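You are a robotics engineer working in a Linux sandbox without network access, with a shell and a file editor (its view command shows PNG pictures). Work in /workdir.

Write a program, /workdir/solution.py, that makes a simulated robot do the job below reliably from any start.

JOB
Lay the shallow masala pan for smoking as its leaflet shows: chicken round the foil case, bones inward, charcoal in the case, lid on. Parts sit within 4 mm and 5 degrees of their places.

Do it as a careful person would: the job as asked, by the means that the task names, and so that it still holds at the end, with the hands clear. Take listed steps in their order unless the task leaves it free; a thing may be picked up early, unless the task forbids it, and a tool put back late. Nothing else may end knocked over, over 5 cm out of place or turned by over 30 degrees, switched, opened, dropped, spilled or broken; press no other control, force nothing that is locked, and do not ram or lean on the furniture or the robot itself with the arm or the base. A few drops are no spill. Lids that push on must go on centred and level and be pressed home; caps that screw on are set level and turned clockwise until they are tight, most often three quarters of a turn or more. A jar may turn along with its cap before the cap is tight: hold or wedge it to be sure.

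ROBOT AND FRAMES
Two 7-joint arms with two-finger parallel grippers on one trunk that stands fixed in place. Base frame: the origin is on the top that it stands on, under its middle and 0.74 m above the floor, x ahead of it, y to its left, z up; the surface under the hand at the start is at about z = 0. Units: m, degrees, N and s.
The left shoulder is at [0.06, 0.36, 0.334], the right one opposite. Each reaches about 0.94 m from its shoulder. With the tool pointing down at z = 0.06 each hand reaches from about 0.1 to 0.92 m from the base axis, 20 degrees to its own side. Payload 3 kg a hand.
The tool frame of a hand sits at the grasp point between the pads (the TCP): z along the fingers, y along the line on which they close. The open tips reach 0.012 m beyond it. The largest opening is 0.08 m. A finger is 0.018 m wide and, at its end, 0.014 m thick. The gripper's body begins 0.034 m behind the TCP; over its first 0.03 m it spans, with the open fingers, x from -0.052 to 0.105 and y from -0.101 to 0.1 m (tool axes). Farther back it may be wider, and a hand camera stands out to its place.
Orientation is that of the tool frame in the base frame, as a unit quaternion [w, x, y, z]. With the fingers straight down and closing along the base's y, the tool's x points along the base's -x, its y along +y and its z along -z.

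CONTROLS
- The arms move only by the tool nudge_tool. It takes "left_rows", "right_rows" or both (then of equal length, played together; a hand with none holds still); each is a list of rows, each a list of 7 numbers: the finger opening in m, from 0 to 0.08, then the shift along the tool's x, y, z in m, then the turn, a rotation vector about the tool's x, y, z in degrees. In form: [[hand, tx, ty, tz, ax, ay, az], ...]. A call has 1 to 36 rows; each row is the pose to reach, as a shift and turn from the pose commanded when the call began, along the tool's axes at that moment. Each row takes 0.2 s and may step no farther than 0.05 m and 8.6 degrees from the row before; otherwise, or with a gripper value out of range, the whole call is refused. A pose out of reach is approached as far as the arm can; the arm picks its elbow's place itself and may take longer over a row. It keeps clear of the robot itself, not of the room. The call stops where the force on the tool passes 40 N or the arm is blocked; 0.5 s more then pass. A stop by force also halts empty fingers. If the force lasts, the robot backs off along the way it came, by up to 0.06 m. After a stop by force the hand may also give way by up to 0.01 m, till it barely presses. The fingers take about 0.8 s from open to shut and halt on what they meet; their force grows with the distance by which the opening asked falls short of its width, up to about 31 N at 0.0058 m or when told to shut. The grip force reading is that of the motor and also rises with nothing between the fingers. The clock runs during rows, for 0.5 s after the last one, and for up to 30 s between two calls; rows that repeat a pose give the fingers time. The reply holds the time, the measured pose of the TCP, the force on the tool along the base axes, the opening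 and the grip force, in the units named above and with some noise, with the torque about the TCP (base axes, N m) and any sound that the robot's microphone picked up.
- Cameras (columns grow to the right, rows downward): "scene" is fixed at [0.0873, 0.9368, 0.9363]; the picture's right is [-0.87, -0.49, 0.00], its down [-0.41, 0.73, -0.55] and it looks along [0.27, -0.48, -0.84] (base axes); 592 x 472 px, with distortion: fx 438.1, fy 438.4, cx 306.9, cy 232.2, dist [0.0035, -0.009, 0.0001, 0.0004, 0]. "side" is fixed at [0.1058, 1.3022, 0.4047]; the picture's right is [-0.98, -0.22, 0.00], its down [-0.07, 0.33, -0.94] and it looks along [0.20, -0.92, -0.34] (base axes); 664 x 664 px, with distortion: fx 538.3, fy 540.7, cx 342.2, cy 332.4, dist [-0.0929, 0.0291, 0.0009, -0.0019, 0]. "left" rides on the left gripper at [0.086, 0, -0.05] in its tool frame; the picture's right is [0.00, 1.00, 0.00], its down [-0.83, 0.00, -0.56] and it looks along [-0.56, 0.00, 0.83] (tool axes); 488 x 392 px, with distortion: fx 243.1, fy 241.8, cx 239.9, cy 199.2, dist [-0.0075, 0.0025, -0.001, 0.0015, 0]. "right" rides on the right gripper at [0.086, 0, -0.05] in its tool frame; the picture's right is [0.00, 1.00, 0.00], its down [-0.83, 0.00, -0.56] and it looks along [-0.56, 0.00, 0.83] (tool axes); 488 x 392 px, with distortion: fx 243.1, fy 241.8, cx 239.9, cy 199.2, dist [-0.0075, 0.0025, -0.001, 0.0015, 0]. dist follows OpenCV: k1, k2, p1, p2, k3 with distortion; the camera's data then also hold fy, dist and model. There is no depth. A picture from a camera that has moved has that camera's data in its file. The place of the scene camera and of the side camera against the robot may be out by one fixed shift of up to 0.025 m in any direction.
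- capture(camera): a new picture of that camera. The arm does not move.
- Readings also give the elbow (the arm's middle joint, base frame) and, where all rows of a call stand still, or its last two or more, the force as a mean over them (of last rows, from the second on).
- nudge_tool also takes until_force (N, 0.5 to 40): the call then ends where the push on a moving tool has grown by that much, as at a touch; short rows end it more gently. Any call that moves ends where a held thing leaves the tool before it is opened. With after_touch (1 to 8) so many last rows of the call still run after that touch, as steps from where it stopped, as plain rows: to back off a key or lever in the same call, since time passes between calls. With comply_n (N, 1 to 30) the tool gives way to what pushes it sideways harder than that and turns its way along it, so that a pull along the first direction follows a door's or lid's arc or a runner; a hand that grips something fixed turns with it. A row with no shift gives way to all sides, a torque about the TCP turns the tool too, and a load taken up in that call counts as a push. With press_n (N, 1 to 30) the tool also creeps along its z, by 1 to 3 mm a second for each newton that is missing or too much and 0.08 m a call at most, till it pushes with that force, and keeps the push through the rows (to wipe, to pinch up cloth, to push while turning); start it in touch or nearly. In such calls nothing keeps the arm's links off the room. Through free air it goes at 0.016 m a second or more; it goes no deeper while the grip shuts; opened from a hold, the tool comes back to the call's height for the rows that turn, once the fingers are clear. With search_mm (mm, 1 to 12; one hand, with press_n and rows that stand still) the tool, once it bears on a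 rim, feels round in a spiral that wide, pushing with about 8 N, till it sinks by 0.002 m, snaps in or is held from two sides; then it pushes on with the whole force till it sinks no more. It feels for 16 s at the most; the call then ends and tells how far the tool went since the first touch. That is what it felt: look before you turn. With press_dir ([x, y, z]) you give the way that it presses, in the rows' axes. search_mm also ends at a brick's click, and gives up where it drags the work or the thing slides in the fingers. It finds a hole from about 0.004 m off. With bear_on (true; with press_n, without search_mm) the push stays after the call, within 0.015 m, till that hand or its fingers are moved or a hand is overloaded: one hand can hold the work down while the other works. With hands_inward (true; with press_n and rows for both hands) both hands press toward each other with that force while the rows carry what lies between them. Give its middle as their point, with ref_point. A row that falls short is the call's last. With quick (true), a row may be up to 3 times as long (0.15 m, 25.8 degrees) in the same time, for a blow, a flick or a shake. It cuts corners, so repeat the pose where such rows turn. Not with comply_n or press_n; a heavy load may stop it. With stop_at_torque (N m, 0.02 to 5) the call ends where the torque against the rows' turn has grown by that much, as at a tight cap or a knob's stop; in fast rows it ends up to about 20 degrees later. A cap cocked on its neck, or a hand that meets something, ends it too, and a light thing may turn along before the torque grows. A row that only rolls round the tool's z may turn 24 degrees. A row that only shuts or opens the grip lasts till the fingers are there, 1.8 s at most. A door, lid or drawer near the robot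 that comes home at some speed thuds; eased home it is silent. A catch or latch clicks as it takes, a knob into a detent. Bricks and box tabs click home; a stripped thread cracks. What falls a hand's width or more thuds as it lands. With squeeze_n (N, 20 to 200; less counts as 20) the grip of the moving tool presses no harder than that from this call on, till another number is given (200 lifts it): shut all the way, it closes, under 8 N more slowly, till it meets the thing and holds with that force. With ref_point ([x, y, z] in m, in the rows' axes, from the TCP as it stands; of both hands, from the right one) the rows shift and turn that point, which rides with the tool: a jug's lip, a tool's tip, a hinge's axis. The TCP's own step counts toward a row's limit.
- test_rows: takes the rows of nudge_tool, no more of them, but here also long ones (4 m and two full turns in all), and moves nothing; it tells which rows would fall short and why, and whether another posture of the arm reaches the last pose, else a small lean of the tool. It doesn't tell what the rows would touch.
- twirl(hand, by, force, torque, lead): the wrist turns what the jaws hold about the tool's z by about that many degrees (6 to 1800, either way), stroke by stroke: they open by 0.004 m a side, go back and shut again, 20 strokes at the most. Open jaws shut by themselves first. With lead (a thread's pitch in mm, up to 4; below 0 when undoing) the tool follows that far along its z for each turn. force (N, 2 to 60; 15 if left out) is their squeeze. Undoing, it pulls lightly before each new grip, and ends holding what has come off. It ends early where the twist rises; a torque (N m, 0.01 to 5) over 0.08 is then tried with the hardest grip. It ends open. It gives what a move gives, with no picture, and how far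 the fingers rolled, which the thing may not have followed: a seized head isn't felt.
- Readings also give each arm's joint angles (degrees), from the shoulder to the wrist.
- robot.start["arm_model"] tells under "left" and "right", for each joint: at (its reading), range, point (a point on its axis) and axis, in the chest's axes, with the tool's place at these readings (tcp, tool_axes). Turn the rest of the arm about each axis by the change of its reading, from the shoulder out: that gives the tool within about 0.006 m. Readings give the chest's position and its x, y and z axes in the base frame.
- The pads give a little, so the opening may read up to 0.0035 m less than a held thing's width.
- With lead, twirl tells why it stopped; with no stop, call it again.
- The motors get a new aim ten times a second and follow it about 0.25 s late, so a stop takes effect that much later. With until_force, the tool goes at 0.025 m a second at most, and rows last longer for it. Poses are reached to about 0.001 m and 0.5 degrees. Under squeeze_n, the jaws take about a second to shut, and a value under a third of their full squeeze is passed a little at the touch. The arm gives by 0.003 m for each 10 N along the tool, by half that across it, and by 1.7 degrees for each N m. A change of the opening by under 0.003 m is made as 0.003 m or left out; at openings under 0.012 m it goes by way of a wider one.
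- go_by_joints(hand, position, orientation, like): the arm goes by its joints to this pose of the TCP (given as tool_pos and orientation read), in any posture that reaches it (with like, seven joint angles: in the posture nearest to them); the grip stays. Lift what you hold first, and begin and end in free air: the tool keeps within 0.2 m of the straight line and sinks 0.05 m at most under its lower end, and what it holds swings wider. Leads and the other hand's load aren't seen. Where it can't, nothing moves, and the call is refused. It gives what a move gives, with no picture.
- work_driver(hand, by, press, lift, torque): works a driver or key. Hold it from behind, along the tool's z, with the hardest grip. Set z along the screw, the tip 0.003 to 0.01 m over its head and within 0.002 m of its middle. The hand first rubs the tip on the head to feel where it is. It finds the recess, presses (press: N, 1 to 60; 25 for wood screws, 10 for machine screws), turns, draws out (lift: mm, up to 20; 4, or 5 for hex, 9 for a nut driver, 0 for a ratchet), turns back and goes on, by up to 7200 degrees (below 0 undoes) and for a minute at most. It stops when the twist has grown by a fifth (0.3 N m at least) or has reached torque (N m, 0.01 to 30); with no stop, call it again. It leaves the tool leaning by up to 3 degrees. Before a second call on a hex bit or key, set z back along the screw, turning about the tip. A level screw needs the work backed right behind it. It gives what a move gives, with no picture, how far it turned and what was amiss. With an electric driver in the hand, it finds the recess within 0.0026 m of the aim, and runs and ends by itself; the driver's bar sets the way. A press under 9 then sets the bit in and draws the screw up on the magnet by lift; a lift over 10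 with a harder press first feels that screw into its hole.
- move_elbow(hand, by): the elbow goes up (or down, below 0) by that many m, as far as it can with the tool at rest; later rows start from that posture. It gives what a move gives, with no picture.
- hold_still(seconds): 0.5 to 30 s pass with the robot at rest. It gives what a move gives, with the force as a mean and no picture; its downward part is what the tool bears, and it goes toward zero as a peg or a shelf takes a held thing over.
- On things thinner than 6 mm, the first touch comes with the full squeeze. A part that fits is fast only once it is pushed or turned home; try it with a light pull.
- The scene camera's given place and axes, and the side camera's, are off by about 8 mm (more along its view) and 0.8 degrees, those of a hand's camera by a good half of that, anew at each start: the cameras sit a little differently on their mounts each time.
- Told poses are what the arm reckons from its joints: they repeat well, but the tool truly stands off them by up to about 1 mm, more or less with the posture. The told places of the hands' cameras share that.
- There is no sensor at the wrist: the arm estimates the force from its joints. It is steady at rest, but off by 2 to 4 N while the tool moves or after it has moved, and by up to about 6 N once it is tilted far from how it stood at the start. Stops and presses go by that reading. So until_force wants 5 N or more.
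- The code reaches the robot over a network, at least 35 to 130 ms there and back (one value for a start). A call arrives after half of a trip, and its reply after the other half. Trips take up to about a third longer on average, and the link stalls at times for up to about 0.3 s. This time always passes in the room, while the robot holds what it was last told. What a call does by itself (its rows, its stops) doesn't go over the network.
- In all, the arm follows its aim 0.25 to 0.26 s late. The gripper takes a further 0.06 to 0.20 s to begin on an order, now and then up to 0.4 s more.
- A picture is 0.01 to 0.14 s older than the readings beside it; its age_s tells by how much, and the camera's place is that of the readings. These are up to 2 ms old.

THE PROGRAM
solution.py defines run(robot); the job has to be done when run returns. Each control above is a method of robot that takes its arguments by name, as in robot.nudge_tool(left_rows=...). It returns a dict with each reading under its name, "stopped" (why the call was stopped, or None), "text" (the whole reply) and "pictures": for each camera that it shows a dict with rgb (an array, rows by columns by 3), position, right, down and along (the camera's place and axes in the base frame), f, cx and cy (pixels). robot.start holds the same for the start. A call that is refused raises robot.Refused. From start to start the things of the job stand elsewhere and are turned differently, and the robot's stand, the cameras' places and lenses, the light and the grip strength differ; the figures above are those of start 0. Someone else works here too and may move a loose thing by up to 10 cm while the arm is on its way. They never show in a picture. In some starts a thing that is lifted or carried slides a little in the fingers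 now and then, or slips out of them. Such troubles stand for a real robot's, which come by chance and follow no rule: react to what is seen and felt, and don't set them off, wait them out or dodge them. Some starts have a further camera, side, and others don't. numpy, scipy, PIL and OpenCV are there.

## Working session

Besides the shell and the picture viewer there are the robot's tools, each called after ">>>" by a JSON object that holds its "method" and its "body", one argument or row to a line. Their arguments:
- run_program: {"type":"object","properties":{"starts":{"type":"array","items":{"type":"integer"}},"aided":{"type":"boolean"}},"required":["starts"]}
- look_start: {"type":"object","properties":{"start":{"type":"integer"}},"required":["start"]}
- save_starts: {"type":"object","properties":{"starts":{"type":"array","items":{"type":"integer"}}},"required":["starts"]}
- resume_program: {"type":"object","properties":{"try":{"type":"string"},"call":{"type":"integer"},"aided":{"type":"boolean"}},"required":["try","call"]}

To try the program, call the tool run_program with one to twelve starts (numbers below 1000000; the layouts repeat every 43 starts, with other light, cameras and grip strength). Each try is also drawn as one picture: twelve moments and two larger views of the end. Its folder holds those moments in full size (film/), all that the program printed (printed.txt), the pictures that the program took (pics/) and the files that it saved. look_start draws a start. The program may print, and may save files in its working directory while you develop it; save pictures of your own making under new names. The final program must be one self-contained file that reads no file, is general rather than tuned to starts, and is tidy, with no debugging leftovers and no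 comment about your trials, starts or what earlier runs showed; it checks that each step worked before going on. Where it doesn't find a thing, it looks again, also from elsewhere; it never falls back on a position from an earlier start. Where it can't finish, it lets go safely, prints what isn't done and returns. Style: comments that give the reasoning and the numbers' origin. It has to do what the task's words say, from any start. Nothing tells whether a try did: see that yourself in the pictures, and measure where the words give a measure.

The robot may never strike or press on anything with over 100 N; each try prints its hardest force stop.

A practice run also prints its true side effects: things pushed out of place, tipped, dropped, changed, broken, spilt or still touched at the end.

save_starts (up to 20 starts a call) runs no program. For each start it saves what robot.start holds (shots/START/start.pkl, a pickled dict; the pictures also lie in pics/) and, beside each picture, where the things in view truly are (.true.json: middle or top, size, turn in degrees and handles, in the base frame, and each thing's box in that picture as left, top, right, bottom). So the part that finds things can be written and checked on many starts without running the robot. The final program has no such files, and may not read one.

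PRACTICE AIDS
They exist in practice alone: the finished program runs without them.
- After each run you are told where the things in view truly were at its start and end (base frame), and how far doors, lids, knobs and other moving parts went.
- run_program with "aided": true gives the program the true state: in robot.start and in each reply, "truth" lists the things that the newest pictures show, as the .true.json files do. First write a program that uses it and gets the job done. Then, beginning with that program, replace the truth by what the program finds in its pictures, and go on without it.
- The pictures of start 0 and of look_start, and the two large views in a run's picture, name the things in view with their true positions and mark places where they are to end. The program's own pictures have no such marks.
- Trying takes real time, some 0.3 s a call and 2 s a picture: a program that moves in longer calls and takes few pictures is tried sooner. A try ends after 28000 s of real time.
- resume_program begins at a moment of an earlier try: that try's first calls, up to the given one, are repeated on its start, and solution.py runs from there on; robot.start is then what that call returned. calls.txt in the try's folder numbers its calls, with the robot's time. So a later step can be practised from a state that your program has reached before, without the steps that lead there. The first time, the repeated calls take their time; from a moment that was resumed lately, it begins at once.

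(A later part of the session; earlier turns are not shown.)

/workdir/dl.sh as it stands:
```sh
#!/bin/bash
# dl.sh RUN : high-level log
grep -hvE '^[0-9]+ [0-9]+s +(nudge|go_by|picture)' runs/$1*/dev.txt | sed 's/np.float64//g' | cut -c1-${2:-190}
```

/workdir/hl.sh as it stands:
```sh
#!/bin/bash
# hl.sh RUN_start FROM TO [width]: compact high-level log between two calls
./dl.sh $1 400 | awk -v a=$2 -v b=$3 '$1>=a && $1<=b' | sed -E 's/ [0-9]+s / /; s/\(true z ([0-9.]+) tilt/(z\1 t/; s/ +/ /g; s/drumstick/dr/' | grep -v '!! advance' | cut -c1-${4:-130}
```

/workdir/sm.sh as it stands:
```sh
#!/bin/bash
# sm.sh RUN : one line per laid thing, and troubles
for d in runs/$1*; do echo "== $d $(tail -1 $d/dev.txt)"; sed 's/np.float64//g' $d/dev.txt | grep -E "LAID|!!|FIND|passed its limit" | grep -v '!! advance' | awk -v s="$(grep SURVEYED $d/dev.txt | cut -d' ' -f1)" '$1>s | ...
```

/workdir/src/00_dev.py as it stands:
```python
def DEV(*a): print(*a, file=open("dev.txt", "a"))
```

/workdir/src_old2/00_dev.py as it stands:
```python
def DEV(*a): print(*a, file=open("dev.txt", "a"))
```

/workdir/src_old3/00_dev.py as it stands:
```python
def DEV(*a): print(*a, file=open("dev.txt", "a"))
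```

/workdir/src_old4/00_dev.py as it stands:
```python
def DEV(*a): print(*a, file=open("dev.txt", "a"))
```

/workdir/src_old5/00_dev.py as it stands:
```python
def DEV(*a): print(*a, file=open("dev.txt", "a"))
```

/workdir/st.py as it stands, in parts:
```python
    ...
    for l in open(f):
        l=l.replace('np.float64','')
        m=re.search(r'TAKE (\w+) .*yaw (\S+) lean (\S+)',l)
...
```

```bash
cd /workdir; python3 fe.py 054; ./sm.sh 054_start1059; ./sm.sh 054_start1068; ./sm.sh 054_start1055 | tr '|' '\n' | sed -n 6,9p;  for s in 56 57 58 60 62 63 65 66 67; do ./sm.sh 054_start10$s | tr '|' '\n' | grep -E '!!|FIND' | sed "s/^/$s /"; done
```

```text
054_start1055 12 things; worst drum 2.3 mm, drum 4 deg, drum tilt 0
054_start1056 12 things; worst case 1.0 mm, thig 1 deg, drum tilt 0
054_start1057 12 things; worst case 2.2 mm, drum 1 deg, drum tilt 0
054_start1058 12 things; worst drum 1.9 mm, coal 2 deg, drum tilt 0
054_start1059 12 things; worst coal 3.0 mm, drum 1 deg, drum tilt 0
054_start1060 12 things; worst drum 1.9 mm, drum 2 deg, drum tilt 0
054_start1062 12 things; worst drum 2.5 mm, drum 1 deg, drum tilt 0
054_start1063 12 things; worst case 2.2 mm, drum 1 deg, drum tilt 0
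054_start1065 12 things; worst coal 1.4 mm, thig 1 deg, drum tilt 0
054_start1066 12 things; worst coal 2.2 mm, drum 1 deg, drum tilt 0
054_start1067 12 things; worst drum 2.6 mm, drum 1 deg, drum tilt 0
054_start1068 12 things; worst thig 3.2 mm, thig 3 deg, drum tilt 0
== runs/054_start1059 912 1127s END real 1227 cpu 82
95 foil case s(0.2 -1.5 -0.) T(0.9 -2.1 0 t0)|117 FIND pan|138 dr s(-0.4 0.5 -0.4) T(1.2 -1.6 -1 t0)|168 dr s(-1.1 0.2 0.3) T(-1.4 -2.2 0 t0)|196 dr s(-1.1 1. 1.4) T(-0.7 -0.3 1 t0)|226 dr s(-0.6 -0.2 0.8) T(0.5 -2.8 0 t0)|257 dr s(-0.8 0.7 0.2) T(-0.2 -1.1 -1 t0)|288 dr s(-1.5 0.7 0.6) T(-0.5 -0.7 0 t0)|321 chunk s(-0.2 0.7 -1.5) T(0.1 -0.9 0 t0)|356 chunk s(-1.2 2.1 0.3) T(-0.5 0.4 0 t0)|383 chunk s(-0.8 0.5 -0.9) T(0.1 -1.3 -1 t0)|560 charcoal s(0.8 0.6 -0.3) T(1.1 0.9 0 t0)|646 lid s(0. -0.3 -0.) T(0. 0. 0 t0)|744 lid s(-0. 0.1 0.) T(0. 0. 0 t0)|764 40N|905 lid s(-1.7 -0.1 0.) T(-1.3 0.6 0 t0)
== runs/054_start1068 991 1178s END real 1291 cpu 94
91 foil case s(0. -0.2 0.) T(2. -0.9 0 t0)|119 dr s(0.1 -0.1 0.4) T(1. -0.7 0 t0)|149 dr s(-1.3 0.1 -0.4) T(-0.9 -0.1 -1 t0)|177 dr s(-0.6 0.5 0.6) T(0.2 1.6 0 t0)|208 dr s(-0.3 -0.2 -0.4) T(0.7 -1.2 -1 t0)|240 dr s(-1.7 -0.4 0.4) T(-1. -0.5 0 t0)|268 dr s(0.5 1.2 4.4) T(0.2 0.6 4 t0)|292 dr s(0. -0.9 0.3) T(0.5 -1.6 0 t0)|328 chunk s(-1.5 0.2 -1.9) T(-1. 0.9 -1 t0)|359 chunk s(-1.1 0.3 1.1) T(-0.4 -0.3 1 t0)|388 chunk s(-0.6 0.2 -1.3) T(0.1 -0.5 0 t0)|511 charcoal s(0.3 0.9 3.) T(-1. 1. 1 t0)|567 lid s(0.8 -0.2 -0.) T(0. 0. 0 t0)|718 !! take the hand was held up match 0.93|719 FIND dr|719 FIND pan|753 !! take the hand was held up match 0.94|754 FIND dr|754 FIND pan|792 dr s(0.2 0.7 0.) T(1.2 1.3 0 t0)|836 chunk s(0.6 0.1 -0.5) T(0.9 -0. 1 t0)|935 charcoal s(-0. 0.1 0.7) T(0. 0. 1 t0)|984 lid s(-0.3 0.4 0.)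 T(0. 0. 0 t0)
208 dr s(-0.4 -1.6 2.4) T(1.5 -1.8 2 t0)
239 dr s(0.1 1. 4.) T(1.4 0.4 4 t0)
269 dr s(-0.6 0.4 -0.8) T(0.9 -0.2 -1 t0)
302 chunk s(-0.4 -0.6 -1.8) T(0. -1. 0 t0)
```

```bash
cd /workdir && ./hl.sh 054_start1059 383 912 135 | grep -vE "see (dr|chunk|foil)|check tray|SET" | cut -c1-135
```

```text
383 LAID chunk seen [-0.8 0.5 0. ] [ 0. -0. -0.9] TRUE [ 0.1 -1.3 -0.1] yaw -1 tilt 0
383 INSPECT
395 check pan True 1.88 [-0.3 -0.6 0. ] [0.315 0.4506 0. ] yaw 3.4 tilt 0 ERR 1.0 0.6 yaw -0.6 (z0.0380 t 0)
395 TAKE chunk [0.39 0.411 0.024] yaw -27 lean 42 width 0.037 cost 48
408 TAKE chunk [0.245 0.403 0.024] yaw -145 lean 42 width 0.037 cost 31
419 TAKE dr [0.345 0.381 0.024] yaw -65 lean 35 width 0.029 cost 195
431 TAKE dr [0.293 0.377 0.024] yaw -104 lean 42 width 0.029 cost inf
443 MISPLACED None
443 LAY charcoal
447 TAKE charcoal [0.645 0.3 0.012] yaw -149 lean -0 width 0.034 cost 28
454 see charcoal [1.5, 1.5, 2.24] [0.6462 0.2993 0.0121] yaw -148.9 tilt 92 ERR 1.2 0.3 yaw -0.9 (z0.0120 t 92)
456 see charcoal [1.5, 2.24, 1.94] [0.6462 0.2994 0.0121] yaw -147.8 tilt 92 ERR 1.2 0.4 yaw 0.2 (z0.0120 t 92)
476 see charcoal [2.24, 1.94, 1.69] [0.3179 0.8151 0.0161] yaw 0.9 tilt 92 ERR -0.1 2.1 yaw 0.9 (z0.0160 t 92)
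476 STAGED charcoal seen [ 0. -0. -0.4] [ 0. 0.7 -0. ]
483 TAKE charcoal [0.318 0.816 0.016] yaw 91 lean 54 width 0.026 cost 5
492 see charcoal [1.54, 1.54, 2.02] [0.3169 0.815 0.0161] yaw -0.3 tilt 92 ERR -1.1 2.0 yaw -0.3 (z0.0160 t 92)
494 see charcoal [1.54, 2.02, 1.94] [0.3158 0.8145 0.0161] yaw -0.0 tilt 92 ERR -2.2 1.5 yaw -0.0 (z0.0160 t 92)
513 see charcoal [1.61, 1.68, 1.8] TIPPED [0.3181 0.8158 0.0209] yaw 91.2 tilt 0 ERR -3.9 -0.2 yaw -0.8 (z0.0210 t 7)
513 STAGED charcoal seen [0.7 0. 0. ] [0. 0. 1.]
513 TAKE charcoal [0.318 0.816 0.021] yaw -89 lean 22 width 0.023 cost 2
521 see charcoal [1.95, 2.08, 2.26] TIPPED [0.3207 0.8152 0.0209] yaw 89.7 tilt 0 ERR -1.3 -0.8 yaw -2.3 (z0.0210 t 7)
523 see charcoal [1.88, 2.02, 2.18] TIPPED [0.3206 0.8162 0.0209] yaw 89.8 tilt 0 ERR -1.4 0.2 yaw -2.2 (z0.0210 t 7)
526 RIGHT charcoal
533 see charcoal [2.23, 2.24, 1.95] [0.3205 0.817 0.0209] yaw 90.9 tilt 0 ERR 0.5 2.0 yaw -1.1 (z0.0210 t 0)
533 TAKE charcoal [0.32 0.817 0.021] yaw -89 lean 22 width 0.023 cost 2
537 see charcoal [2.3, 2.29, 1.97] [0.3202 0.8156 0.0209] yaw 90.7 tilt 0 ERR 0.2 0.6 yaw -1.3 (z0.0210 t 0)
539 see charcoal [2.22, 2.24, 1.95] [0.3202 0.8167 0.0209] yaw 91.0 tilt 0 ERR 0.2 1.7 yaw -1.0 (z0.0210 t 0)
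549 check pan True 1.55 [-0.3 -0.5 0. ] [0.3148 0.4503 0. ] yaw 3.4 tilt 0 ERR 0.8 0.3 yaw -0.6 (z0.0380 t 0)
553 RIGHT charcoal
560 see charcoal [1.14, 1.1, 0.85] [0.3155 0.4509 0.0279] yaw 3.1 tilt 0 ERR 0.5 -0.1 yaw -0.9 (z0.0280 t 0)
560 LAID charcoal seen [0.8 0.6 0. ] [-0. -0. -0.3] TRUE [1.1 0.9 0.1] yaw 0 tilt 0
560 INSPECT
567 check pan True 1.78 [-0.1 -0.2 0. ] [0.3147 0.4501 0. ] yaw 3.4 tilt 0 ERR 0.7 0.1 yaw -0.6 (z0.0380 t 0)
567 see charcoal [1.14, 1.13, 0.85] [0.3151 0.4505 0.0279] yaw 4.1 tilt 0 ERR 0.1 -0.5 yaw 0.1 (z0.0280 t 0)
567 TAKE chunk [0.39 0.411 0.024] yaw -25 lean 42 width 0.037 cost inf
580 TAKE chunk [0.309 0.535 0.024] yaw 88 lean 42 width 0.037 cost inf
597 TAKE dr [0.293 0.377 0.024] yaw -104 lean 42 width 0.029 cost inf
610 MISPLACED None
618 arrangement 
618 LAY lid
618 TAKE lid [0.233 0.156 0. ] yaw 135 lean 25 width 0.037 cost 13
627 see lid [1.54] [0.2337 0.1564 0. ] yaw 0.0 tilt 0 ERR -0.3 0.4 yaw 0.0 (z0.0290 t 0)
629 see lid [1.31] [0.2337 0.1566 0. ] yaw 0.0 tilt 0 ERR -0.3 0.6 yaw 0.0 (z0.0290 t 0)
638 check pan True 1.81 [-0.3 -0.3 0. ] [0.3144 0.4499 0. ] yaw 3.4 tilt 0 ERR 0.4 -0.1 yaw -0.6 (z0.0380 t 0)
638 held lid [0.98, 1.29, 1.88] [ 1.2 -0.5 -1.6] 0.2
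646 see lid [1.8] [0.3147 0.4499 0.0654] yaw 69.2 tilt 0 ERR 0.7 -0.1 yaw 0.0 (z0.0960 t 0)
646 LAID lid seen [ 0. -0.3 -1.6] [ 0.1 0. -0. ] TRUE [ 0. 0. 29.] yaw 0 tilt 0
654 arrangement [2.4 1. 2. 2. 1.5 1.5 3.7 2.2 0.7]
654 LAY lid
654 TAKE lid [0.315 0.45 0.065] yaw -156 lean 25 width 0.037 cost 8
660 see lid [1.81] [0.3141 0.4497 0.0656] yaw 69.2 tilt 0 ERR 0.1 -0.3 yaw 0.0 (z0.0960 t 0)
662 see lid [1.77] [0.3141 0.4497 0.0653] yaw 69.2 tilt 0 ERR 0.1 -0.3 yaw 0.0 (z0.0960 t 0)
676 see lid [1.31] [0.2318 0.1566 0.0002] yaw 0.1 tilt 0 ERR -0.2 1.6 yaw 0.0 (z0.0290 t 0)
676 STAGED lid seen [-1.3 0.4 -0. ] [0. 0. 0.]
676 INSPECT
685 check pan True 1.83 [ 0.2 -0.1 0. ] [0.3146 0.4499 0. ] yaw 3.4 tilt 0 ERR 0.6 -0.1 yaw -0.6 (z0.0380 t 0)
685 see charcoal [1.08, 1.06, 0.79] [0.3153 0.4504 0.0279] yaw 3.6 tilt 0 ERR 0.3 -0.6 yaw -0.4 (z0.0280 t 0)
685 TAKE chunk [0.39 0.411 0.024] yaw -26 lean 42 width 0.037 cost inf
698 TAKE dr [0.293 0.377 0.024] yaw -105 lean 42 width 0.029 cost inf
709 MISPLACED None
717 arrangement [2.4 0.8 1.9 1.8 1.5 1.6 1.7 2.9 0.9]
717 LAY lid
717 TAKE lid [0.232 0.157 0. ] yaw 135 lean 25 width 0.037 cost 13
725 see lid [1.49] [0.2314 0.1559 0.0002] yaw 0.1 tilt 0 ERR -0.6 0.9 yaw 0.0 (z0.0290 t 0)
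727 see lid [1.29] [0.2314 0.156 0.0002] yaw 0.1 tilt 0 ERR -0.6 1.0 yaw 0.0 (z0.0290 t 0)
736 check pan True 1.79 [-0.3 -0.5 0. ] [0.3144 0.4496 0. ] yaw 3.4 tilt 0 ERR 0.4 -0.4 yaw -0.6 (z0.0380 t 0)
736 held lid [1.14, 1.88, 1.88] [ 1.8 -0.2 -1.8] 0.2
744 see lid [1.78] [0.3143 0.4496 0.0653] yaw 69.4 tilt 0 ERR 0.3 -0.4 yaw 0.0 (z0.0960 t 0)
744 LAID lid seen [-0. 0.1 -1.7] [0.2 0.1 0. ] TRUE [ 0. 0. 29.] yaw 0 tilt 0
752 arrangement [1.9 1.7 1.7 2. 1.4 1.3 2. 2.2 0.7]
752 LAY lid
752 TAKE lid [0.314 0.45 0.065] yaw -156 lean 25 width 0.037 cost 8
758 see lid [1.82] [0.3138 0.4491 0.0651] yaw 69.4 tilt 0 ERR -0.2 -0.9 yaw 0.0 (z0.0960 t 0)
760 see lid [1.76] [0.3139 0.4493 0.0653] yaw 69.4 tilt 0 ERR -0.1 -0.7 yaw 0.0 (z0.0960 t 0)
774 see lid [1.03] [0.2302 0.1575 0.0012] yaw 0.3 tilt 0 ERR -0.8 1.5 yaw 0.0 (z0.0290 t 0)
774 STAGED lid seen [-2.8 1.3 -0. ] [-0. 0. 0.]
774 TAKE lid [0.23 0.158 0.001] yaw 135 lean 25 width 0.037 cost 13
778 see lid [1.17] [0.2299 0.1575 0.0012] yaw 0.3 tilt 0 ERR -1.1 1.5 yaw 0.0 (z0.0290 t 0)
780 see lid [1.02] [0.23 0.1579 0.0012] yaw 0.3 tilt 0 ERR -1.0 1.9 yaw 0.0 (z0.0290 t 0)
794 see lid [1.63] [ 0.2342 0.1547 -0.0007] yaw 0.5 tilt 0 ERR 0.2 0.7 yaw 0.0 (z0.0290 t 0)
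794 STAGED lid seen [ 0.9 -1.3 0. ] [-0. -0. 0.]
794 INSPECT
802 check pan True 1.91 [ 0.1 -1.2 0. ] [0.3144 0.4488 0. ] yaw 3.4 tilt 0 ERR 0.4 0.8 yaw 0.4 (z0.0380 t 0)
802 see charcoal [1.2, 1.19, 0.88] [0.315 0.4504 0.0279] yaw 2.2 tilt 0 ERR 1.0 -0.6 yaw 0.2 (z0.0280 t 0)
802 TAKE chunk [0.387 0.411 0.024] yaw -26 lean 42 width 0.037 cost inf
815 TAKE chunk [0.244 0.404 0.024] yaw -147 lean 42 width 0.037 cost inf
826 TAKE dr [0.343 0.38 0.024] yaw -66 lean 35 width 0.029 cost inf
838 TAKE dr [0.239 0.46 0.024] yaw 172 lean 42 width 0.029 cost inf
851 TAKE dr [0.291 0.378 0.024] yaw -106 lean 42 width 0.029 cost inf
860 TAKE dr [0.264 0.505 0.024] yaw 133 lean 42 width 0.029 cost inf
871 MISPLACED None
879 arrangement [1.9 1.7 3.2 1.7 2.5 3.3 0.7 0.6 4.1]
879 LAY lid
879 TAKE lid [ 0.234 0.155 -0.001] yaw 136 lean 25 width 0.037 cost 13
886 see lid [1.73] [ 0.2337 0.1549 -0.0007] yaw 0.5 tilt 0 ERR -0.3 0.9 yaw 0.0 (z0.0290 t 0)
888 see lid [1.59] [ 0.2337 0.1549 -0.0007] yaw 0.5 tilt 0 ERR -0.3 0.9 yaw 0.0 (z0.0290 t 0)
897 check pan True 1.90 [-0.6 -1.3 0. ] [0.314 0.4479 0. ] yaw 3.4 tilt 0 ERR -0.0 -0.1 yaw 0.4 (z0.0380 t 0)
897 held lid [1.57, 1.84, 1.86] [ 1.3 -0.1 -1. ] 0.3
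905 see lid [1.76] [0.3135 0.4463 0.0654] yaw 69.5 tilt 0 ERR 0.5 -0.7 yaw 0.0 (z0.0960 t 0)
905 LAID lid seen [-1.7 -0.1 -1.6] [0.2 0.1 0. ] TRUE [-1.3 0.6 29. ] yaw 0 tilt 0
912 arrangement [1.1 0.6 0.5 1.3 0.4 0.8 0.7 0.8 1.9]
912 END real 1227 cpu 82
```

```bash
cd /workdir && grep -h SURVEYED runs/054*/dev.txt | cut -c1-150 | sed -E 's/.*mount//; s/pan.*ERR/ERR/; s/\(true.*//'; ./hl.sh 054_start1059 95 140 135 | grep -E "check|confirm"; ./hl.sh 054_start1059 395 443 110 | grep -E "see" | sed -E 's/\[0\.[0-9]+ 0\.[0-9]+ [0-9. ]+\] yaw [^ ]+ tilt 0//; s/\(z.*//' | paste -sd'|'; sed 's/np.float64//g' runs/054_start1059/dev.txt | awk '($1>=762 && $1<=767) || ($1>=664 && $1<=668)' | cut -c1-170 | sed -E 's/\[-?[0-9]+(, -?[0-9]+){6}\]//' | grep -E "nudge|go_by"; grep -h arrangement.*\\[ runs/05[34]*/dev.txt | sed 's/.*arrangement//' | python3 -c "
import sys,numpy as np
print([float(np.median(np.array(l.strip(' []\n').split(),float))) for l in sys.stdin])"; ./hl.sh 054_start1068 555 760 135 | grep -vE "see (chunk|foil|lid)|check tray|SET" | cut -c1-125
```

```text
 [ 5.1 -2.  -9. ] [-0.07  0.02 -0.31] ERR 0.4 -0.0 yaw 0.0 
 [-0.4 -3.   2.3] [-0.51  0.33 -0.26] ERR 0.1 0.6 yaw 0.1 
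 [ 1.1 -3.  -6.2] [-0.7   0.4   0.03] ERR 0.1 0.5 yaw 0.0 
 [0.2 1.1 5. ] [-0.07 -0.17 -0.65] ERR -0.4 0.2 yaw -0.2 
 [1.  0.5 6.2] [-0.09  0.1   0.57] ERR 1.0 -0.0 yaw -0.6 
 [-0.9 -2.2  9.4] [-0.07 -0.03 -0.31] ERR 0.1 -0.6 yaw -0.7 
 [ 0.9 -3.7 11.3] [ 0.   -0.03 -0.41] ERR -1.4 1.0 yaw -0.4 
 [ 1.4 -3.1 -0.4] [-0.39 -0.03  0.05] ERR 0.7 0.9 yaw 0.1 
 [-0.3 -1.2 -0.8] [ 0.54 -0.19 -0.16] ERR -0.4 -0.3 yaw -0.1 
 [-3.3 -2.8  1.7] [ 0.4   0.43 -0.11] ERR -0.9 -0.3 yaw -0.2 
 [-0.8  3.5  3.8] [-0.59  0.32 -0.03] ERR 0.2 0.8 yaw -179.3 
 [ 1.6 -1.4 -3.9] [-0.13  0.46 -0.09] ERR 0.9 -0.4 yaw 0.0 
123 confirm pan True [0.22, 2.12, 0.77] [0.3162 0.4505 0. ] yaw 3.4 tilt 0 ERR 2.2 0.5 yaw -0.6 (z0.0380 t 0)
123 check pan False 0.77 [ 0. 0. -0.2] [0.3162 0.4505 0. ] yaw 3.4 tilt 0 ERR 2.2 0.5 yaw -0.6 (z0.0380 t 0)
130 check pan True 2.17 [-0.4 1.3 0. ] [0.3159 0.4514 0. ] yaw 3.4 tilt 0 ERR 1.9 1.4 yaw -0.6 (z0.0380 t 0)
395 see chunk [0.62]  ERR 0.7 -0.8 yaw 0.4 |405 see chunk [1.24]  ERR 1.3 1.4 yaw -1.6 |407 see chunk [1.14]  ERR 0.7 2.5 yaw -0.1 |408 see chunk [1.07]  ERR 0.0 -0.0 yaw 1.4 |416 see chunk [1.25]  ERR 1.6 -0.3 yaw 0.1 |418 see chunk [1.13]  ERR 2.2 0.5 yaw -0.1 |419 see chunk [0.61]  ERR 0.9 0.5 yaw 1.6 |419 see dr [0.86]  ERR 0.6 -0.1 yaw 0.8 |428 see dr [0.98]  ERR 1.1 1.1 yaw 0.1 |430 see dr [1.01]  ERR 1.1 2.0 yaw 0.2 |431 see dr [0.93]  ERR 0.4 -0.0 yaw 0.2 |431 see dr [0.93]  ERR 0.1 -0.6 yaw -0.5 |431 see dr [0.96]  ERR 0.1 -0.5 yaw 0.7 |440 see dr [1.09]  ERR 1.8 -0.0 yaw 0.4 |442 see dr [1.01]  ERR 2.2 1.3 yaw -0.0 |443 see dr [0.8]  ERR 0.6 -0.3 yaw -0.2 |443 see dr [0.93]  ERR 0.1 0.2 yaw 0.1 |443 see foil case [1.5]  ERR 0.3 -0.5 yaw 0.0 
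664 835s       nudge [0.3142, 0.4497, 0.123]  [1.1, 2.0, 0.2] 0.051  {'until_force': 9} 
665 836s       nudge [0.3141, 0.4499, 0.1152]  [0.4, 1.9, -1.1] 0.051  {'until_force': 7} 
666 838s       nudge [0.3141, 0.4502, 0.1151]  [0.2, 2.2, -0.5] 0.037   
667 839s       nudge [0.3132, 0.4493, 0.2159]  [1.6, 3.7, -6.4] 0.037   
668 844s       nudge [0.2321, 0.1566, 0.1502]  [3.3, 1.5, -6.8] 0.037   
762 953s       nudge [0.3142, 0.4488, 0.1234]  [1.6, -0.7, 0.0] 0.051  {'until_force': 9} 
763 954s       nudge [0.3146, 0.4492, 0.115]  [1.4, 2.1, -0.1] 0.051  {'until_force': 7} 
764 955s       nudge [0.3143, 0.4493, 0.1141]  [2.0, -2.2, -0.9] 0.0373 STOPPED stopped in row 1 (left hand): the force on the tool passed
765 957s       nudge [0.3135, 0.449, 0.2169]  [-0.4, 2.7, -7.3] 0.0373   
766 962s       nudge [0.2343, 0.1567, 0.1496]  [0.6, 2.1, -7.7] 0.0373   
767 963s       nudge [0.2334, 0.1558, 0.0904]  [-0.5, 1.5, -6.7] 0.0373   
[0.7, 0.9, 0.6, 0.5, 1.0, 0.7, 0.8, 0.8, 0.5, 0.7, 0.7, 0.4, 0.6, 0.7, 0.6, 0.3, 2.0, 1.7, 1.7, 1.9, 0.8, 0.9, 1.0, 1.3, 0.6, 0.9, 0.8, 2.2, 1.5, 0.6]
559 check pan True 1.69 [-0.5 0.1 0. ] [0.3398 0.4543 0. ] yaw -2.0 tilt 0 ERR -0.2 0.3 yaw 0.0 (z0.0380 t 0)
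559 held lid [1.21, 1.48, 1.48] [ 0. -0.6 -1.2] 0.3
567 LAID lid seen [ 0.8 -0.2 -0.9] [-0. -0.3 -0. ] TRUE [ 0. 0. 29.] yaw 0 tilt 0
574 arrangement [9.1 3.3 0.3 2.2 1.1 1.8 2.7 3. 0.7]
574 LAY lid
574 TAKE lid [0.34 0.455 0.066] yaw -157 lean 25 width 0.037 cost 8
596 STAGED lid seen [ 0.8 0.3 -0. ] [-0. 0. -0.]
596 INSPECT
605 check pan True 1.85 [0.6 0.4 0. ] [0.3402 0.4545 0. ] yaw -2.0 tilt 0 ERR 0.2 -0.5 yaw 0.0 (z0.0380 t 0)
605 see charcoal [1.09, 1.12, 0.88] [0.3401 0.455 0.0279] yaw 2.2 tilt 0 ERR 1.1 -0.0 yaw 1.2 (z0.0280 t 0)
605 TAKE chunk [0.412 0.411 0.024] yaw -28 lean 42 width 0.037 cost inf
617 TAKE chunk [0.267 0.413 0.024] yaw -148 lean 42 width 0.037 cost inf
629 TAKE chunk [0.341 0.54 0.024] yaw 80 lean 42 width 0.037 cost inf
640 see dr [0.83] [0.3645 0.3817 0.0235] yaw -69.8 tilt 0 ERR 0.5 -0.3 yaw 1.2 (z0.0230 t 0)
640 see dr [0.77] [0.2665 0.4684 0.0235] yaw 169.5 tilt 0 ERR -0.5 -0.6 yaw -0.5 (z0.0230 t 0)
640 TAKE dr [0.267 0.468 0.024] yaw 170 lean 42 width 0.029 cost inf
649 see dr [0.91] [0.2669 0.4687 0.0235] yaw 170.1 tilt 0 ERR -0.1 -0.3 yaw 0.1 (z0.0230 t 0)
651 see dr [0.91] [0.2679 0.4686 0.0235] yaw 170.1 tilt 0 ERR 0.9 -0.4 yaw 0.1 (z0.0230 t 0)
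652 see dr [0.87] [0.3899 0.5123 0.0235] yaw 48.1 tilt 0 ERR 0.9 0.3 yaw -0.9 (z0.0230 t 0)
652 TAKE dr [0.39 0.512 0.024] yaw 48 lean 35 width 0.029 cost inf
659 see dr [1.02] [0.3899 0.5122 0.0235] yaw 48.3 tilt 0 ERR 0.9 0.2 yaw -0.7 (z0.0230 t 0)
661 see dr [0.94] [0.3892 0.5115 0.0235] yaw 48.5 tilt 0 ERR 0.2 -0.5 yaw -0.5 (z0.0230 t 0)
662 see dr [0.85] [0.3138 0.3834 0.0235] yaw -109.5 tilt 0 ERR 0.8 -0.6 yaw 0.5 (z0.0230 t 0)
662 see dr [0.69] [0.2927 0.5138 0.0235] yaw 128.1 tilt 0 ERR 0.7 -0.2 yaw 0.1 (z0.0230 t 0)
662 see dr [0.63] [0.4076 0.4689 0.0235] yaw 19.8 tilt 0 ERR -0.4 0.9 yaw -2.2 (z0.0230 t 0)
662 TAKE dr [0.408 0.469 0.024] yaw 20 lean 35 width 0.029 cost inf
669 see dr [0.96] [0.4084 0.4683 0.0235] yaw 22.3 tilt 0 ERR 0.4 0.3 yaw 0.3 (z0.0230 t 0)
671 see dr [0.96] [0.4075 0.4682 0.0235] yaw 22.6 tilt 0 ERR -0.5 0.2 yaw 0.6 (z0.0230 t 0)
672 MISPLACED dr
672 LAY dr
678 TAKE charcoal [0.341 0.455 0.028] yaw -179 lean 14 width 0.023 cost 19
684 see charcoal [1.12, 1.08, 0.76] [0.3396 0.4553 0.0279] yaw 3.6 tilt 0 ERR 0.6 0.3 yaw 2.6 (z0.0280 t 0)
686 see charcoal [0.99, 0.99, 0.77] [0.3403 0.4552 0.0279] yaw 3.8 tilt 0 ERR 1.3 0.2 yaw 2.8 (z0.0280 t 0)
704 see charcoal [1.58, 1.64, 1.74] TIPPED [0.2253 0.8024 0.0209] yaw -0.8 tilt 0 ERR -0.7 1.4 yaw -0.8 (z0.0210 t 7)
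704 STAGED charcoal seen [-1.5 -0. 0. ] [ 0. -0. -0.6]
704 TAKE dr [0.408 0.468 0.024] yaw 19 lean 35 width 0.029 cost 172
713 see dr [0.97] [0.4084 0.4686 0.0235] yaw 22.8 tilt 0 ERR 0.4 0.6 yaw 0.8 (z0.0230 t 0)
715 see dr [0.93] [0.4075 0.4685 0.0235] yaw 23.2 tilt 0 ERR -0.5 0.5 yaw 1.2 (z0.0230 t 0)
718 !! take the hand was held up match 0.93
719 FIND dr
719 FIND pan
724 confirm pan True [0.15, 2.08, 1.22] [0.3407 0.455 0. ] yaw -1.5 tilt 0 ERR 0.7 0.0 yaw 0.5 (z0.0380 t 0)
735 confirm dr False [0.26, 0.21, 0.21] [0.269 0.607 0.0235] yaw -159.1 tilt 0 ERR -23.0 93.0 yaw 72.9 (z0.0230 t 0)
740 confirm dr True [0.46, 0.47, 0.56] [0.4069 0.4678 0.0235] yaw 22.3 tilt 0 ERR -1.1 -0.2 yaw 0.3 (z0.0230 t 0)
740 TAKE dr [0.407 0.468 0.024] yaw 18 lean 35 width 0.029 cost 382
748 see dr [0.97] [0.4085 0.4683 0.0235] yaw 23.1 tilt 0 ERR 0.5 0.3 yaw 1.1 (z0.0230 t 0)
750 see dr [0.94] [0.4078 0.468 0.0235] yaw 22.9 tilt 0 ERR -0.2 0.0 yaw 0.9 (z0.0230 t 0)
753 !! take the hand was held up match 0.94
754 FIND dr
754 FIND pan
760 confirm pan True [0.14, 2.1, 1.16] [0.3412 0.4551 0. ] yaw -1.5 tilt 0 ERR 0.2 0.1 yaw 0.5 (z0.0380 t 0)
```

```bash
cd /workdir && cat > mv.py <<'E'
"""mv.py RUN FROM TO: true moves of things between pictures"""
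import pickle,sys,numpy as np
L=pickle.load(open('runs/%s/log.pkl'%sys.argv[1],'rb')); a,b=int(sys.argv[2]),int(sys.argv[3]); last={}
for who,d in L:
    o=[]
    for t in d.get('truth',[]):
        k=t.get('id',None) or t['name']
        if not any(s in t['name'] for s in('marinated','charcoal','foil','masala','pan lid')): continue
        c=np.array(t['centre']); P=last.setdefault(t['name'],[])
        i=min(range(len(P)),key=lambda i:np.linalg.norm(P[i][0]-c),default=None)
        if i is None or (np.linalg.norm(P[i][0]-c)>0.03 and 'marinated' in t['name']): P.append((c,t['yaw'])); continue
        e=(c-P[i][0])*1000; dy=(t['yaw']-P[i][1]+180)%360-180
        if a<=d['call']<=b and (np.abs(e).max()>1.5 or abs(dy)>1.5): o.append('%s@%s %s y%.0f'%(t['name'].split()[1][:5],c[:2].round(2),e.round(),dy))
        P[i]=(c,t['yaw'])
    if o: print(d['call'],who,'; '.join(o))
E
python3 mv.py 054_start1068 512 610;  sed 's/np.float64//g' runs/054_start1068/dev.txt | awk '($1>=555 && $1<=572)' | cut -c1-250 | sed -E 's/\[-?[0-9]+(, -?[0-9]+){6}\]//' | grep -E "nudge|go_by"
```

```text
559  pan@[0.34 0.45] [ 99. 305. 167.] y67
565 set_down/withdraw drums@[0.41 0.47] [-7.  3.  0.] y14; drums@[0.39 0.51] [-2.  1.  0.] y1; thigh@[0.27 0.41] [ 1. -1.  0.] y3; drums@[0.27 0.47] [ 1. -1.  0.] y2; thigh@[0.34 0.54] [-2.  1.  0.] y2; drums@[0.31 0.38] [2. 0. 0.] y2; drums@[0.36 0.38] [2. 1. 0.] y1; thigh@[0.41 0.41] [0. 2. 0.] y1; foil@[0.34 0.45] [0. 0. 0.] y2; chunk@[0.34 0.46] [0. 0. 0.] y2; pan@[0.34 0.46] [  -1.    1. -100.] y-10
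594 set_down/withdraw pan@[0.24 0.15] [ -97. -307.  -67.] y-68
555 690s       nudge [0.2426, 0.1487, 0.1505]  [0.4, -1.5, -4.1] 0.0373   
556 694s       nudge [0.3384, 0.4554, 0.216]  [0.1, -2.0, -2.7] 0.0373   
558 695s       nudge [0.341, 0.4546, 0.2174]  [0.6, -1.3, -3.7] 0.0373   
560 697s       nudge [0.339, 0.4545, 0.1604]  [0.1, -1.1, -2.6] 0.0373   
561 699s       nudge [0.3402, 0.4546, 0.1281]  [-1.1, -0.8, -3.0] 0.0373  {'until_force': 9} 
562 700s       nudge [0.3395, 0.4549, 0.1204]  [-2.8, -2.7, -3.1] 0.0373  {'until_force': 7} 
563 701s       nudge [0.3394, 0.4549, 0.1205]  [-2.9, -3.7, 0.5] 0.0513   
564 703s       nudge [0.3397, 0.4556, 0.1601]  [-1.0, -3.0, -0.7] 0.0513   
566 704s       nudge [0.3397, 0.4544, 0.2204]  [0.0, -3.5, -1.4] 0.0513   
568 706s       go_by [0.351, 0.4542, 0.1814]  [0.8, -2.4, 2.0] 0.0513   
569 707s       nudge [0.351, 0.4542, 0.1812]  [0.2, -2.0, 2.5] 0.0513   
571 709s       go_by [0.3422, 0.4568, 0.176]  [0.6, -1.8, 1.0] 0.0513   
572 710s       go_by [0.3397, 0.4652, 0.1812]  [-0.1, -2.5, 0.7] 0.0513   
```

```bash
cd /workdir && cat > lids.py <<'E'
import pickle,sys,glob,re,numpy as np
for d in sorted(sum([glob.glob('runs/%s*'%r) for r in sys.argv[1:]],[])):
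    L=pickle.load(open(d+'/log.pkl','rb')); txt=open(d+'/dev.txt').read()
    for m in re.finditer(r'(\d+) \d+s +held lid \[.*?\] \[(.*?)\].*?\n((?:.*\n)*?)(\d+) \d+s +LAID lid',txt):
        a,b=int(m[1]),int(m[4]); f=lambda T,n:[t for t in T if n in t['name']]
        before=[x['truth'] for w,x in L if x['call']<=a]; after=[x['truth'] for w,x in L if x['call']==b][0]
        l0=f(before[-1],'pan lid')[0]; l1=f(after,'pan lid')[0]; p0=f(before[-1],'masala'); p1=f(after,'masala')
        B=next(T for T in before[::-1] if len(f(T,'marinated'))>=8); mv=[]
        for t in f(after,'marinated'):
            u=min(f(B,'marinated'),key=lambda u:np.linalg.norm(np.subtract(u['centre'],t['centre']))); e=np.linalg.norm(np.subtract(u['centre'],t['centre']))*1000
            if e<25: mv.append(e)
        z=re.findall(r'nudge \[(\S+), (\S+), (\S+)\] \[.*?\] \[(.*?)\]',m[3].replace('np.float64',''))
        print(d[5:],'dz',m[2].split()[-1],'z',z[2][2],'F',z[2][3].split()[-1],z[3][3].split()[-1],'lid dyaw %.0f tilt %s'%((l1['yaw']-l0['yaw']+180)%360-180,l0['tilt']),'pan',(np.subtract(p1[0]['centre'],p0[0]['centre'])[:2]*1000).round() if p0 and p1 else '', 'moved med %.1f max %.1f'%(np.median(mv),max(mv)))
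E
python3 lids.py 052 053 054
```

```text
052_start1038 dz -4.9 z 0.1307 F -5.8 -6.6 lid dyaw 0 tilt 4 pan [0. 0.] moved med 0.0 max 0.0
052_start1039 dz -0.7 z 0.1211 F -3.2 0.2 lid dyaw 0 tilt 0 pan [0. 0.] moved med 0.0 max 0.0
052_start1040 dz -0.9 z 0.1197 F -4.0 0.0 lid dyaw 0 tilt 0 pan [0. 0.] moved med 0.0 max 0.0
052_start1042 dz -1.1 z 0.1203 F -3.0 1.9 lid dyaw -1 tilt 0 pan [0. 0.] moved med 0.0 max 0.0
052_start1043 dz -6.9 z 0.1331 F -1.9 -2.4 lid dyaw 0 tilt 5 pan [0. 0.] moved med 0.0 max 0.0
052_start1045 dz -1.6 z 0.1203 F -3.0 0.6 lid dyaw 0 tilt 0 pan [0. 0.] moved med 0.0 max 0.0
052_start1061 dz -1. z 0.1206 F -3.9 -0.7 lid dyaw 0 tilt 0 pan [0. 0.] moved med 0.0 max 0.0
053_start1041 dz -0.4 z 0.1205 F -3.7 0.8 lid dyaw 0 tilt 0 pan [0. 0.] moved med 0.0 max 0.0
053_start1044 dz -1.8 z 0.1218 F -1.6 1.3 lid dyaw 0 tilt 1 pan [0. 0.] moved med 0.0 max 0.0
053_start1046 dz -1.3 z 0.1203 F -5.3 -1.6 lid dyaw -1 tilt 0 pan [0. 0.] moved med 0.0 max 0.0
053_start1047 dz -0.9 z 0.1208 F -3.4 0.5 lid dyaw 0 tilt 1 pan [0. 0.] moved med 0.0 max 0.0
053_start1048 dz -0.8 z 0.12 F -4.0 0.2 lid dyaw 0 tilt 1 pan [0. 0.] moved med 0.0 max 0.0
053_start1049 dz -1.9 z 0.1203 F -5.1 -1.1 lid dyaw -1 tilt 1 pan [0. 0.] moved med 0.0 max 0.0
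053_start1050 dz -0.8 z 0.1198 F -2.6 0.7 lid dyaw -1 tilt 0 pan [0. 0.] moved med 0.0 max 0.0
053_start1051 dz -0.8 z 0.1202 F -2.8 1.5 lid dyaw 0 tilt 1 pan [0. 0.] moved med 0.0 max 0.0
053_start1052 dz -4.7 z 0.132 F -3.9 -3.7 lid dyaw 0 tilt 3 pan [0. 0.] moved med 0.0 max 0.0
053_start1053 dz -1.2 z 0.1205 F -3.4 1.0 lid dyaw 0 tilt 0 pan [0. 0.] moved med 0.0 max 0.0
053_start1054 dz -1.2 z 0.1211 F -3.5 0.0 lid dyaw 1 tilt 1 pan [0. 0.] moved med 0.0 max 0.0
053_start1064 dz -1.4 z 0.1215 F -2.2 0.5 lid dyaw 0 tilt 0 pan [0. 0.] moved med 0.0 max 0.0
054_start1055 dz -0.6 z 0.12 F -1.9 2.1 lid dyaw -1 tilt 0 pan [0. 0.] moved med 0.0 max 0.0
054_start1056 dz -0.6 z 0.1195 F -2.2 2.5 lid dyaw -1 tilt 0 pan [0. 0.] moved med 0.0 max 0.0
054_start1057 dz -0.4 z 0.1192 F -3.9 -1.4 lid dyaw 0 tilt 0 pan [0. 0.] moved med 0.0 max 0.0
054_start1058 dz -1. z 0.1192 F -3.4 1.1 lid dyaw 0 tilt 0 pan [0. 0.] moved med 0.0 max 0.0
054_start1059 dz -1.6 z 0.1217 F -5.8 -1.3 lid dyaw -1 tilt 1 pan [0. 0.] moved med 0.0 max 0.0
054_start1059 dz -1.8 z 0.1208 F -0.8 0.8 lid dyaw -1 tilt 0 pan [0. 0.] moved med 0.0 max 0.0
054_start1059 dz -1. z 0.1194 F -5.2 0.2 lid dyaw 0 tilt 1 pan [0. 0.] moved med 0.0 max 0.0
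054_start1060 dz -1.6 z 0.1204 F -5.6 0.1 lid dyaw 1 tilt 1 pan [0. 0.] moved med 0.0 max 0.0
054_start1062 dz -1.1 z 0.1197 F -4.5 -0.9 lid dyaw -1 tilt 1 pan [0. 0.] moved med 0.0 max 0.0
054_start1063 dz -1.2 z 0.1207 F -4.1 0.2 lid dyaw 0 tilt 0 pan [0. 0.] moved med 0.0 max 0.0
054_start1065 dz -1.4 z 0.1201 F -2.3 2.3 lid dyaw 0 tilt 1 pan [0. 0.] moved med 0.0 max 1.0
054_start1066 dz -0.9 z 0.119 F -6.1 -2.7 lid dyaw 0 tilt 1 pan [0. 0.] moved med 0.0 max 0.0
054_start1067 dz -3.6 z 0.123 F -2.0 1.2 lid dyaw 0 tilt 3 pan [0. 0.] moved med 0.0 max 0.0
054_start1068 dz -1.2 z 0.1204 F -3.1 0.5 lid dyaw -10 tilt 0 pan [0. 1.] moved med 2.0 max 7.6
054_start1068 dz -0.3 z 0.119 F -3.9 0.3 lid dyaw 0 tilt 1 pan [0. 0.] moved med 0.0 max 0.0
```

```bash
cd /workdir && sed -n 1,40p dv.py | cut -c1-220
```

```text
import glob,pickle,json,sys
for f in ['src/00_dev.py','src/10_base.py','src/20_motion.py']+sorted(glob.glob('src/[3-7]*.py'))+['src/dev_help.py']: exec(compile(open(f).read(),f,'exec'))
from mont import mont
def log(run): return pickle.load(open(glob.glob(f'runs/{run}_*/log.pkl')[0],'rb'))
def toolpose(r):
    w,x,y,z=r['left_orientation']; return Pose(r['left_tool_pos'],Rotation.from_quat([x,y,z,w]).as_matrix())
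def pic(r,mount=Pose()):
    # fingers ride with the told camera
    return Picture(r['pictures']['left'],mount,hand_in_view(toolpose(r),r['left_grip_width']))
def mstr(m): return (m.p*1000).round(1),Rotation.from_matrix(m.R).as_rotvec(degrees=True).round(2)
def bgr(P): return P.rgb.clip(0,255).astype(np.uint8)[...,::-1].copy()
def overlay(P,items,centre=None,k=2,size=(372,300),gain=1):
    u,v=P.project(centre) if centre is not None else (P.rgb.shape[1]/2,P.rgb.shape[0]/2)
    M=np.array([[k,0,size[0]/2-u*k],[0,k,size[1]/2-v*k]]); im=cv2.warpAffine((bgr(P)*float(gain)).clip(0,255).astype(np.uint8),M,size,flags=cv2.INTER_CUBIC)
    for (S,pose),c in zip(items,[(255,0,255),(0,255,0),(255,255,0)]*20):
        for q in P.project(pose(S.outline(P,pose)[0]))@M[:,:2].T+M[:,2]: cv2.circle(im,tuple(np.round(q).astype(int)),0,c,1)
    return im
_M={}
def mount_of(run):
    if run in _M: return _M[run]
    Ls=log(run); t=[tr(r,'masala') for _,r in Ls if tr(r,'masala')][0]; c=np.array(t['centre'][:2])
    Ps=[pic(r) for tag,r in Ls if any(k in tag for k in ('overview','calib','pan ',' set',' over')) and np.linalg.norm(np.array(r['left_tool_pos'][:2])-c)<0.3 and tr(r,'masala')]
    Ps=[P for P in Ps if P.sees(circle(0.12,0.075,50)+np.r_[c,0]).mean()>0.4]
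    _M[run]=calibrate(Ps,c)[0]; return _M[run]
def err(T,F): return np.r_[(T.inv()(F.p)*1000),(F.yaw-T.yaw+180)%360-180]
def edge_targets(P,S,pose,reach=2.5):
    pts,d=S.outline(P,pose)
    if not len(pts): return pts,d,d
    a=np.arctan2(d[:,1],d[:,0])/2; n=np.c_[np.cos(a),np.sin(a)]; px=P.project(pose(pts)); o=np.arange(-reach,reach+.01,0.125)
    v=(sample(P.edges,px[:,None]+o[:,None]*n[:,None])*d[:,None]).sum(-1); v=ndimage.gaussian_filter1d(v,3,axis=1); k=v.argmax(1)
    ok=(v.max(1)>0.6)&(k>0)&(k<len(o)-1)
    return pts[ok],n[ok],(px+o[k][:,None]*n)[ok]
def logs(run): return {int(f.split('start')[1].split('/')[0]):dict(pickle.load(open(f,'rb'))) for f in sorted(glob.glob(f'runs/{run}_*/log.pkl'))}
def DEV(*a): pass
def rlog(run):
    """list of picture replies of a harness run (index = picture number - 1)"""
    import os
    d=glob.glob(f'runs/{run}*/log.pkl')[0]; out=[]
    fs=sorted((f for f in glob.glob(d[:-7]+'pics/*_left.png') if not os.path.basename(f).startswith('000')),key=lambda f:int(os.path.basename(f).split('_')[0]))
    L=pickle.load(open(d,'rb'))
```

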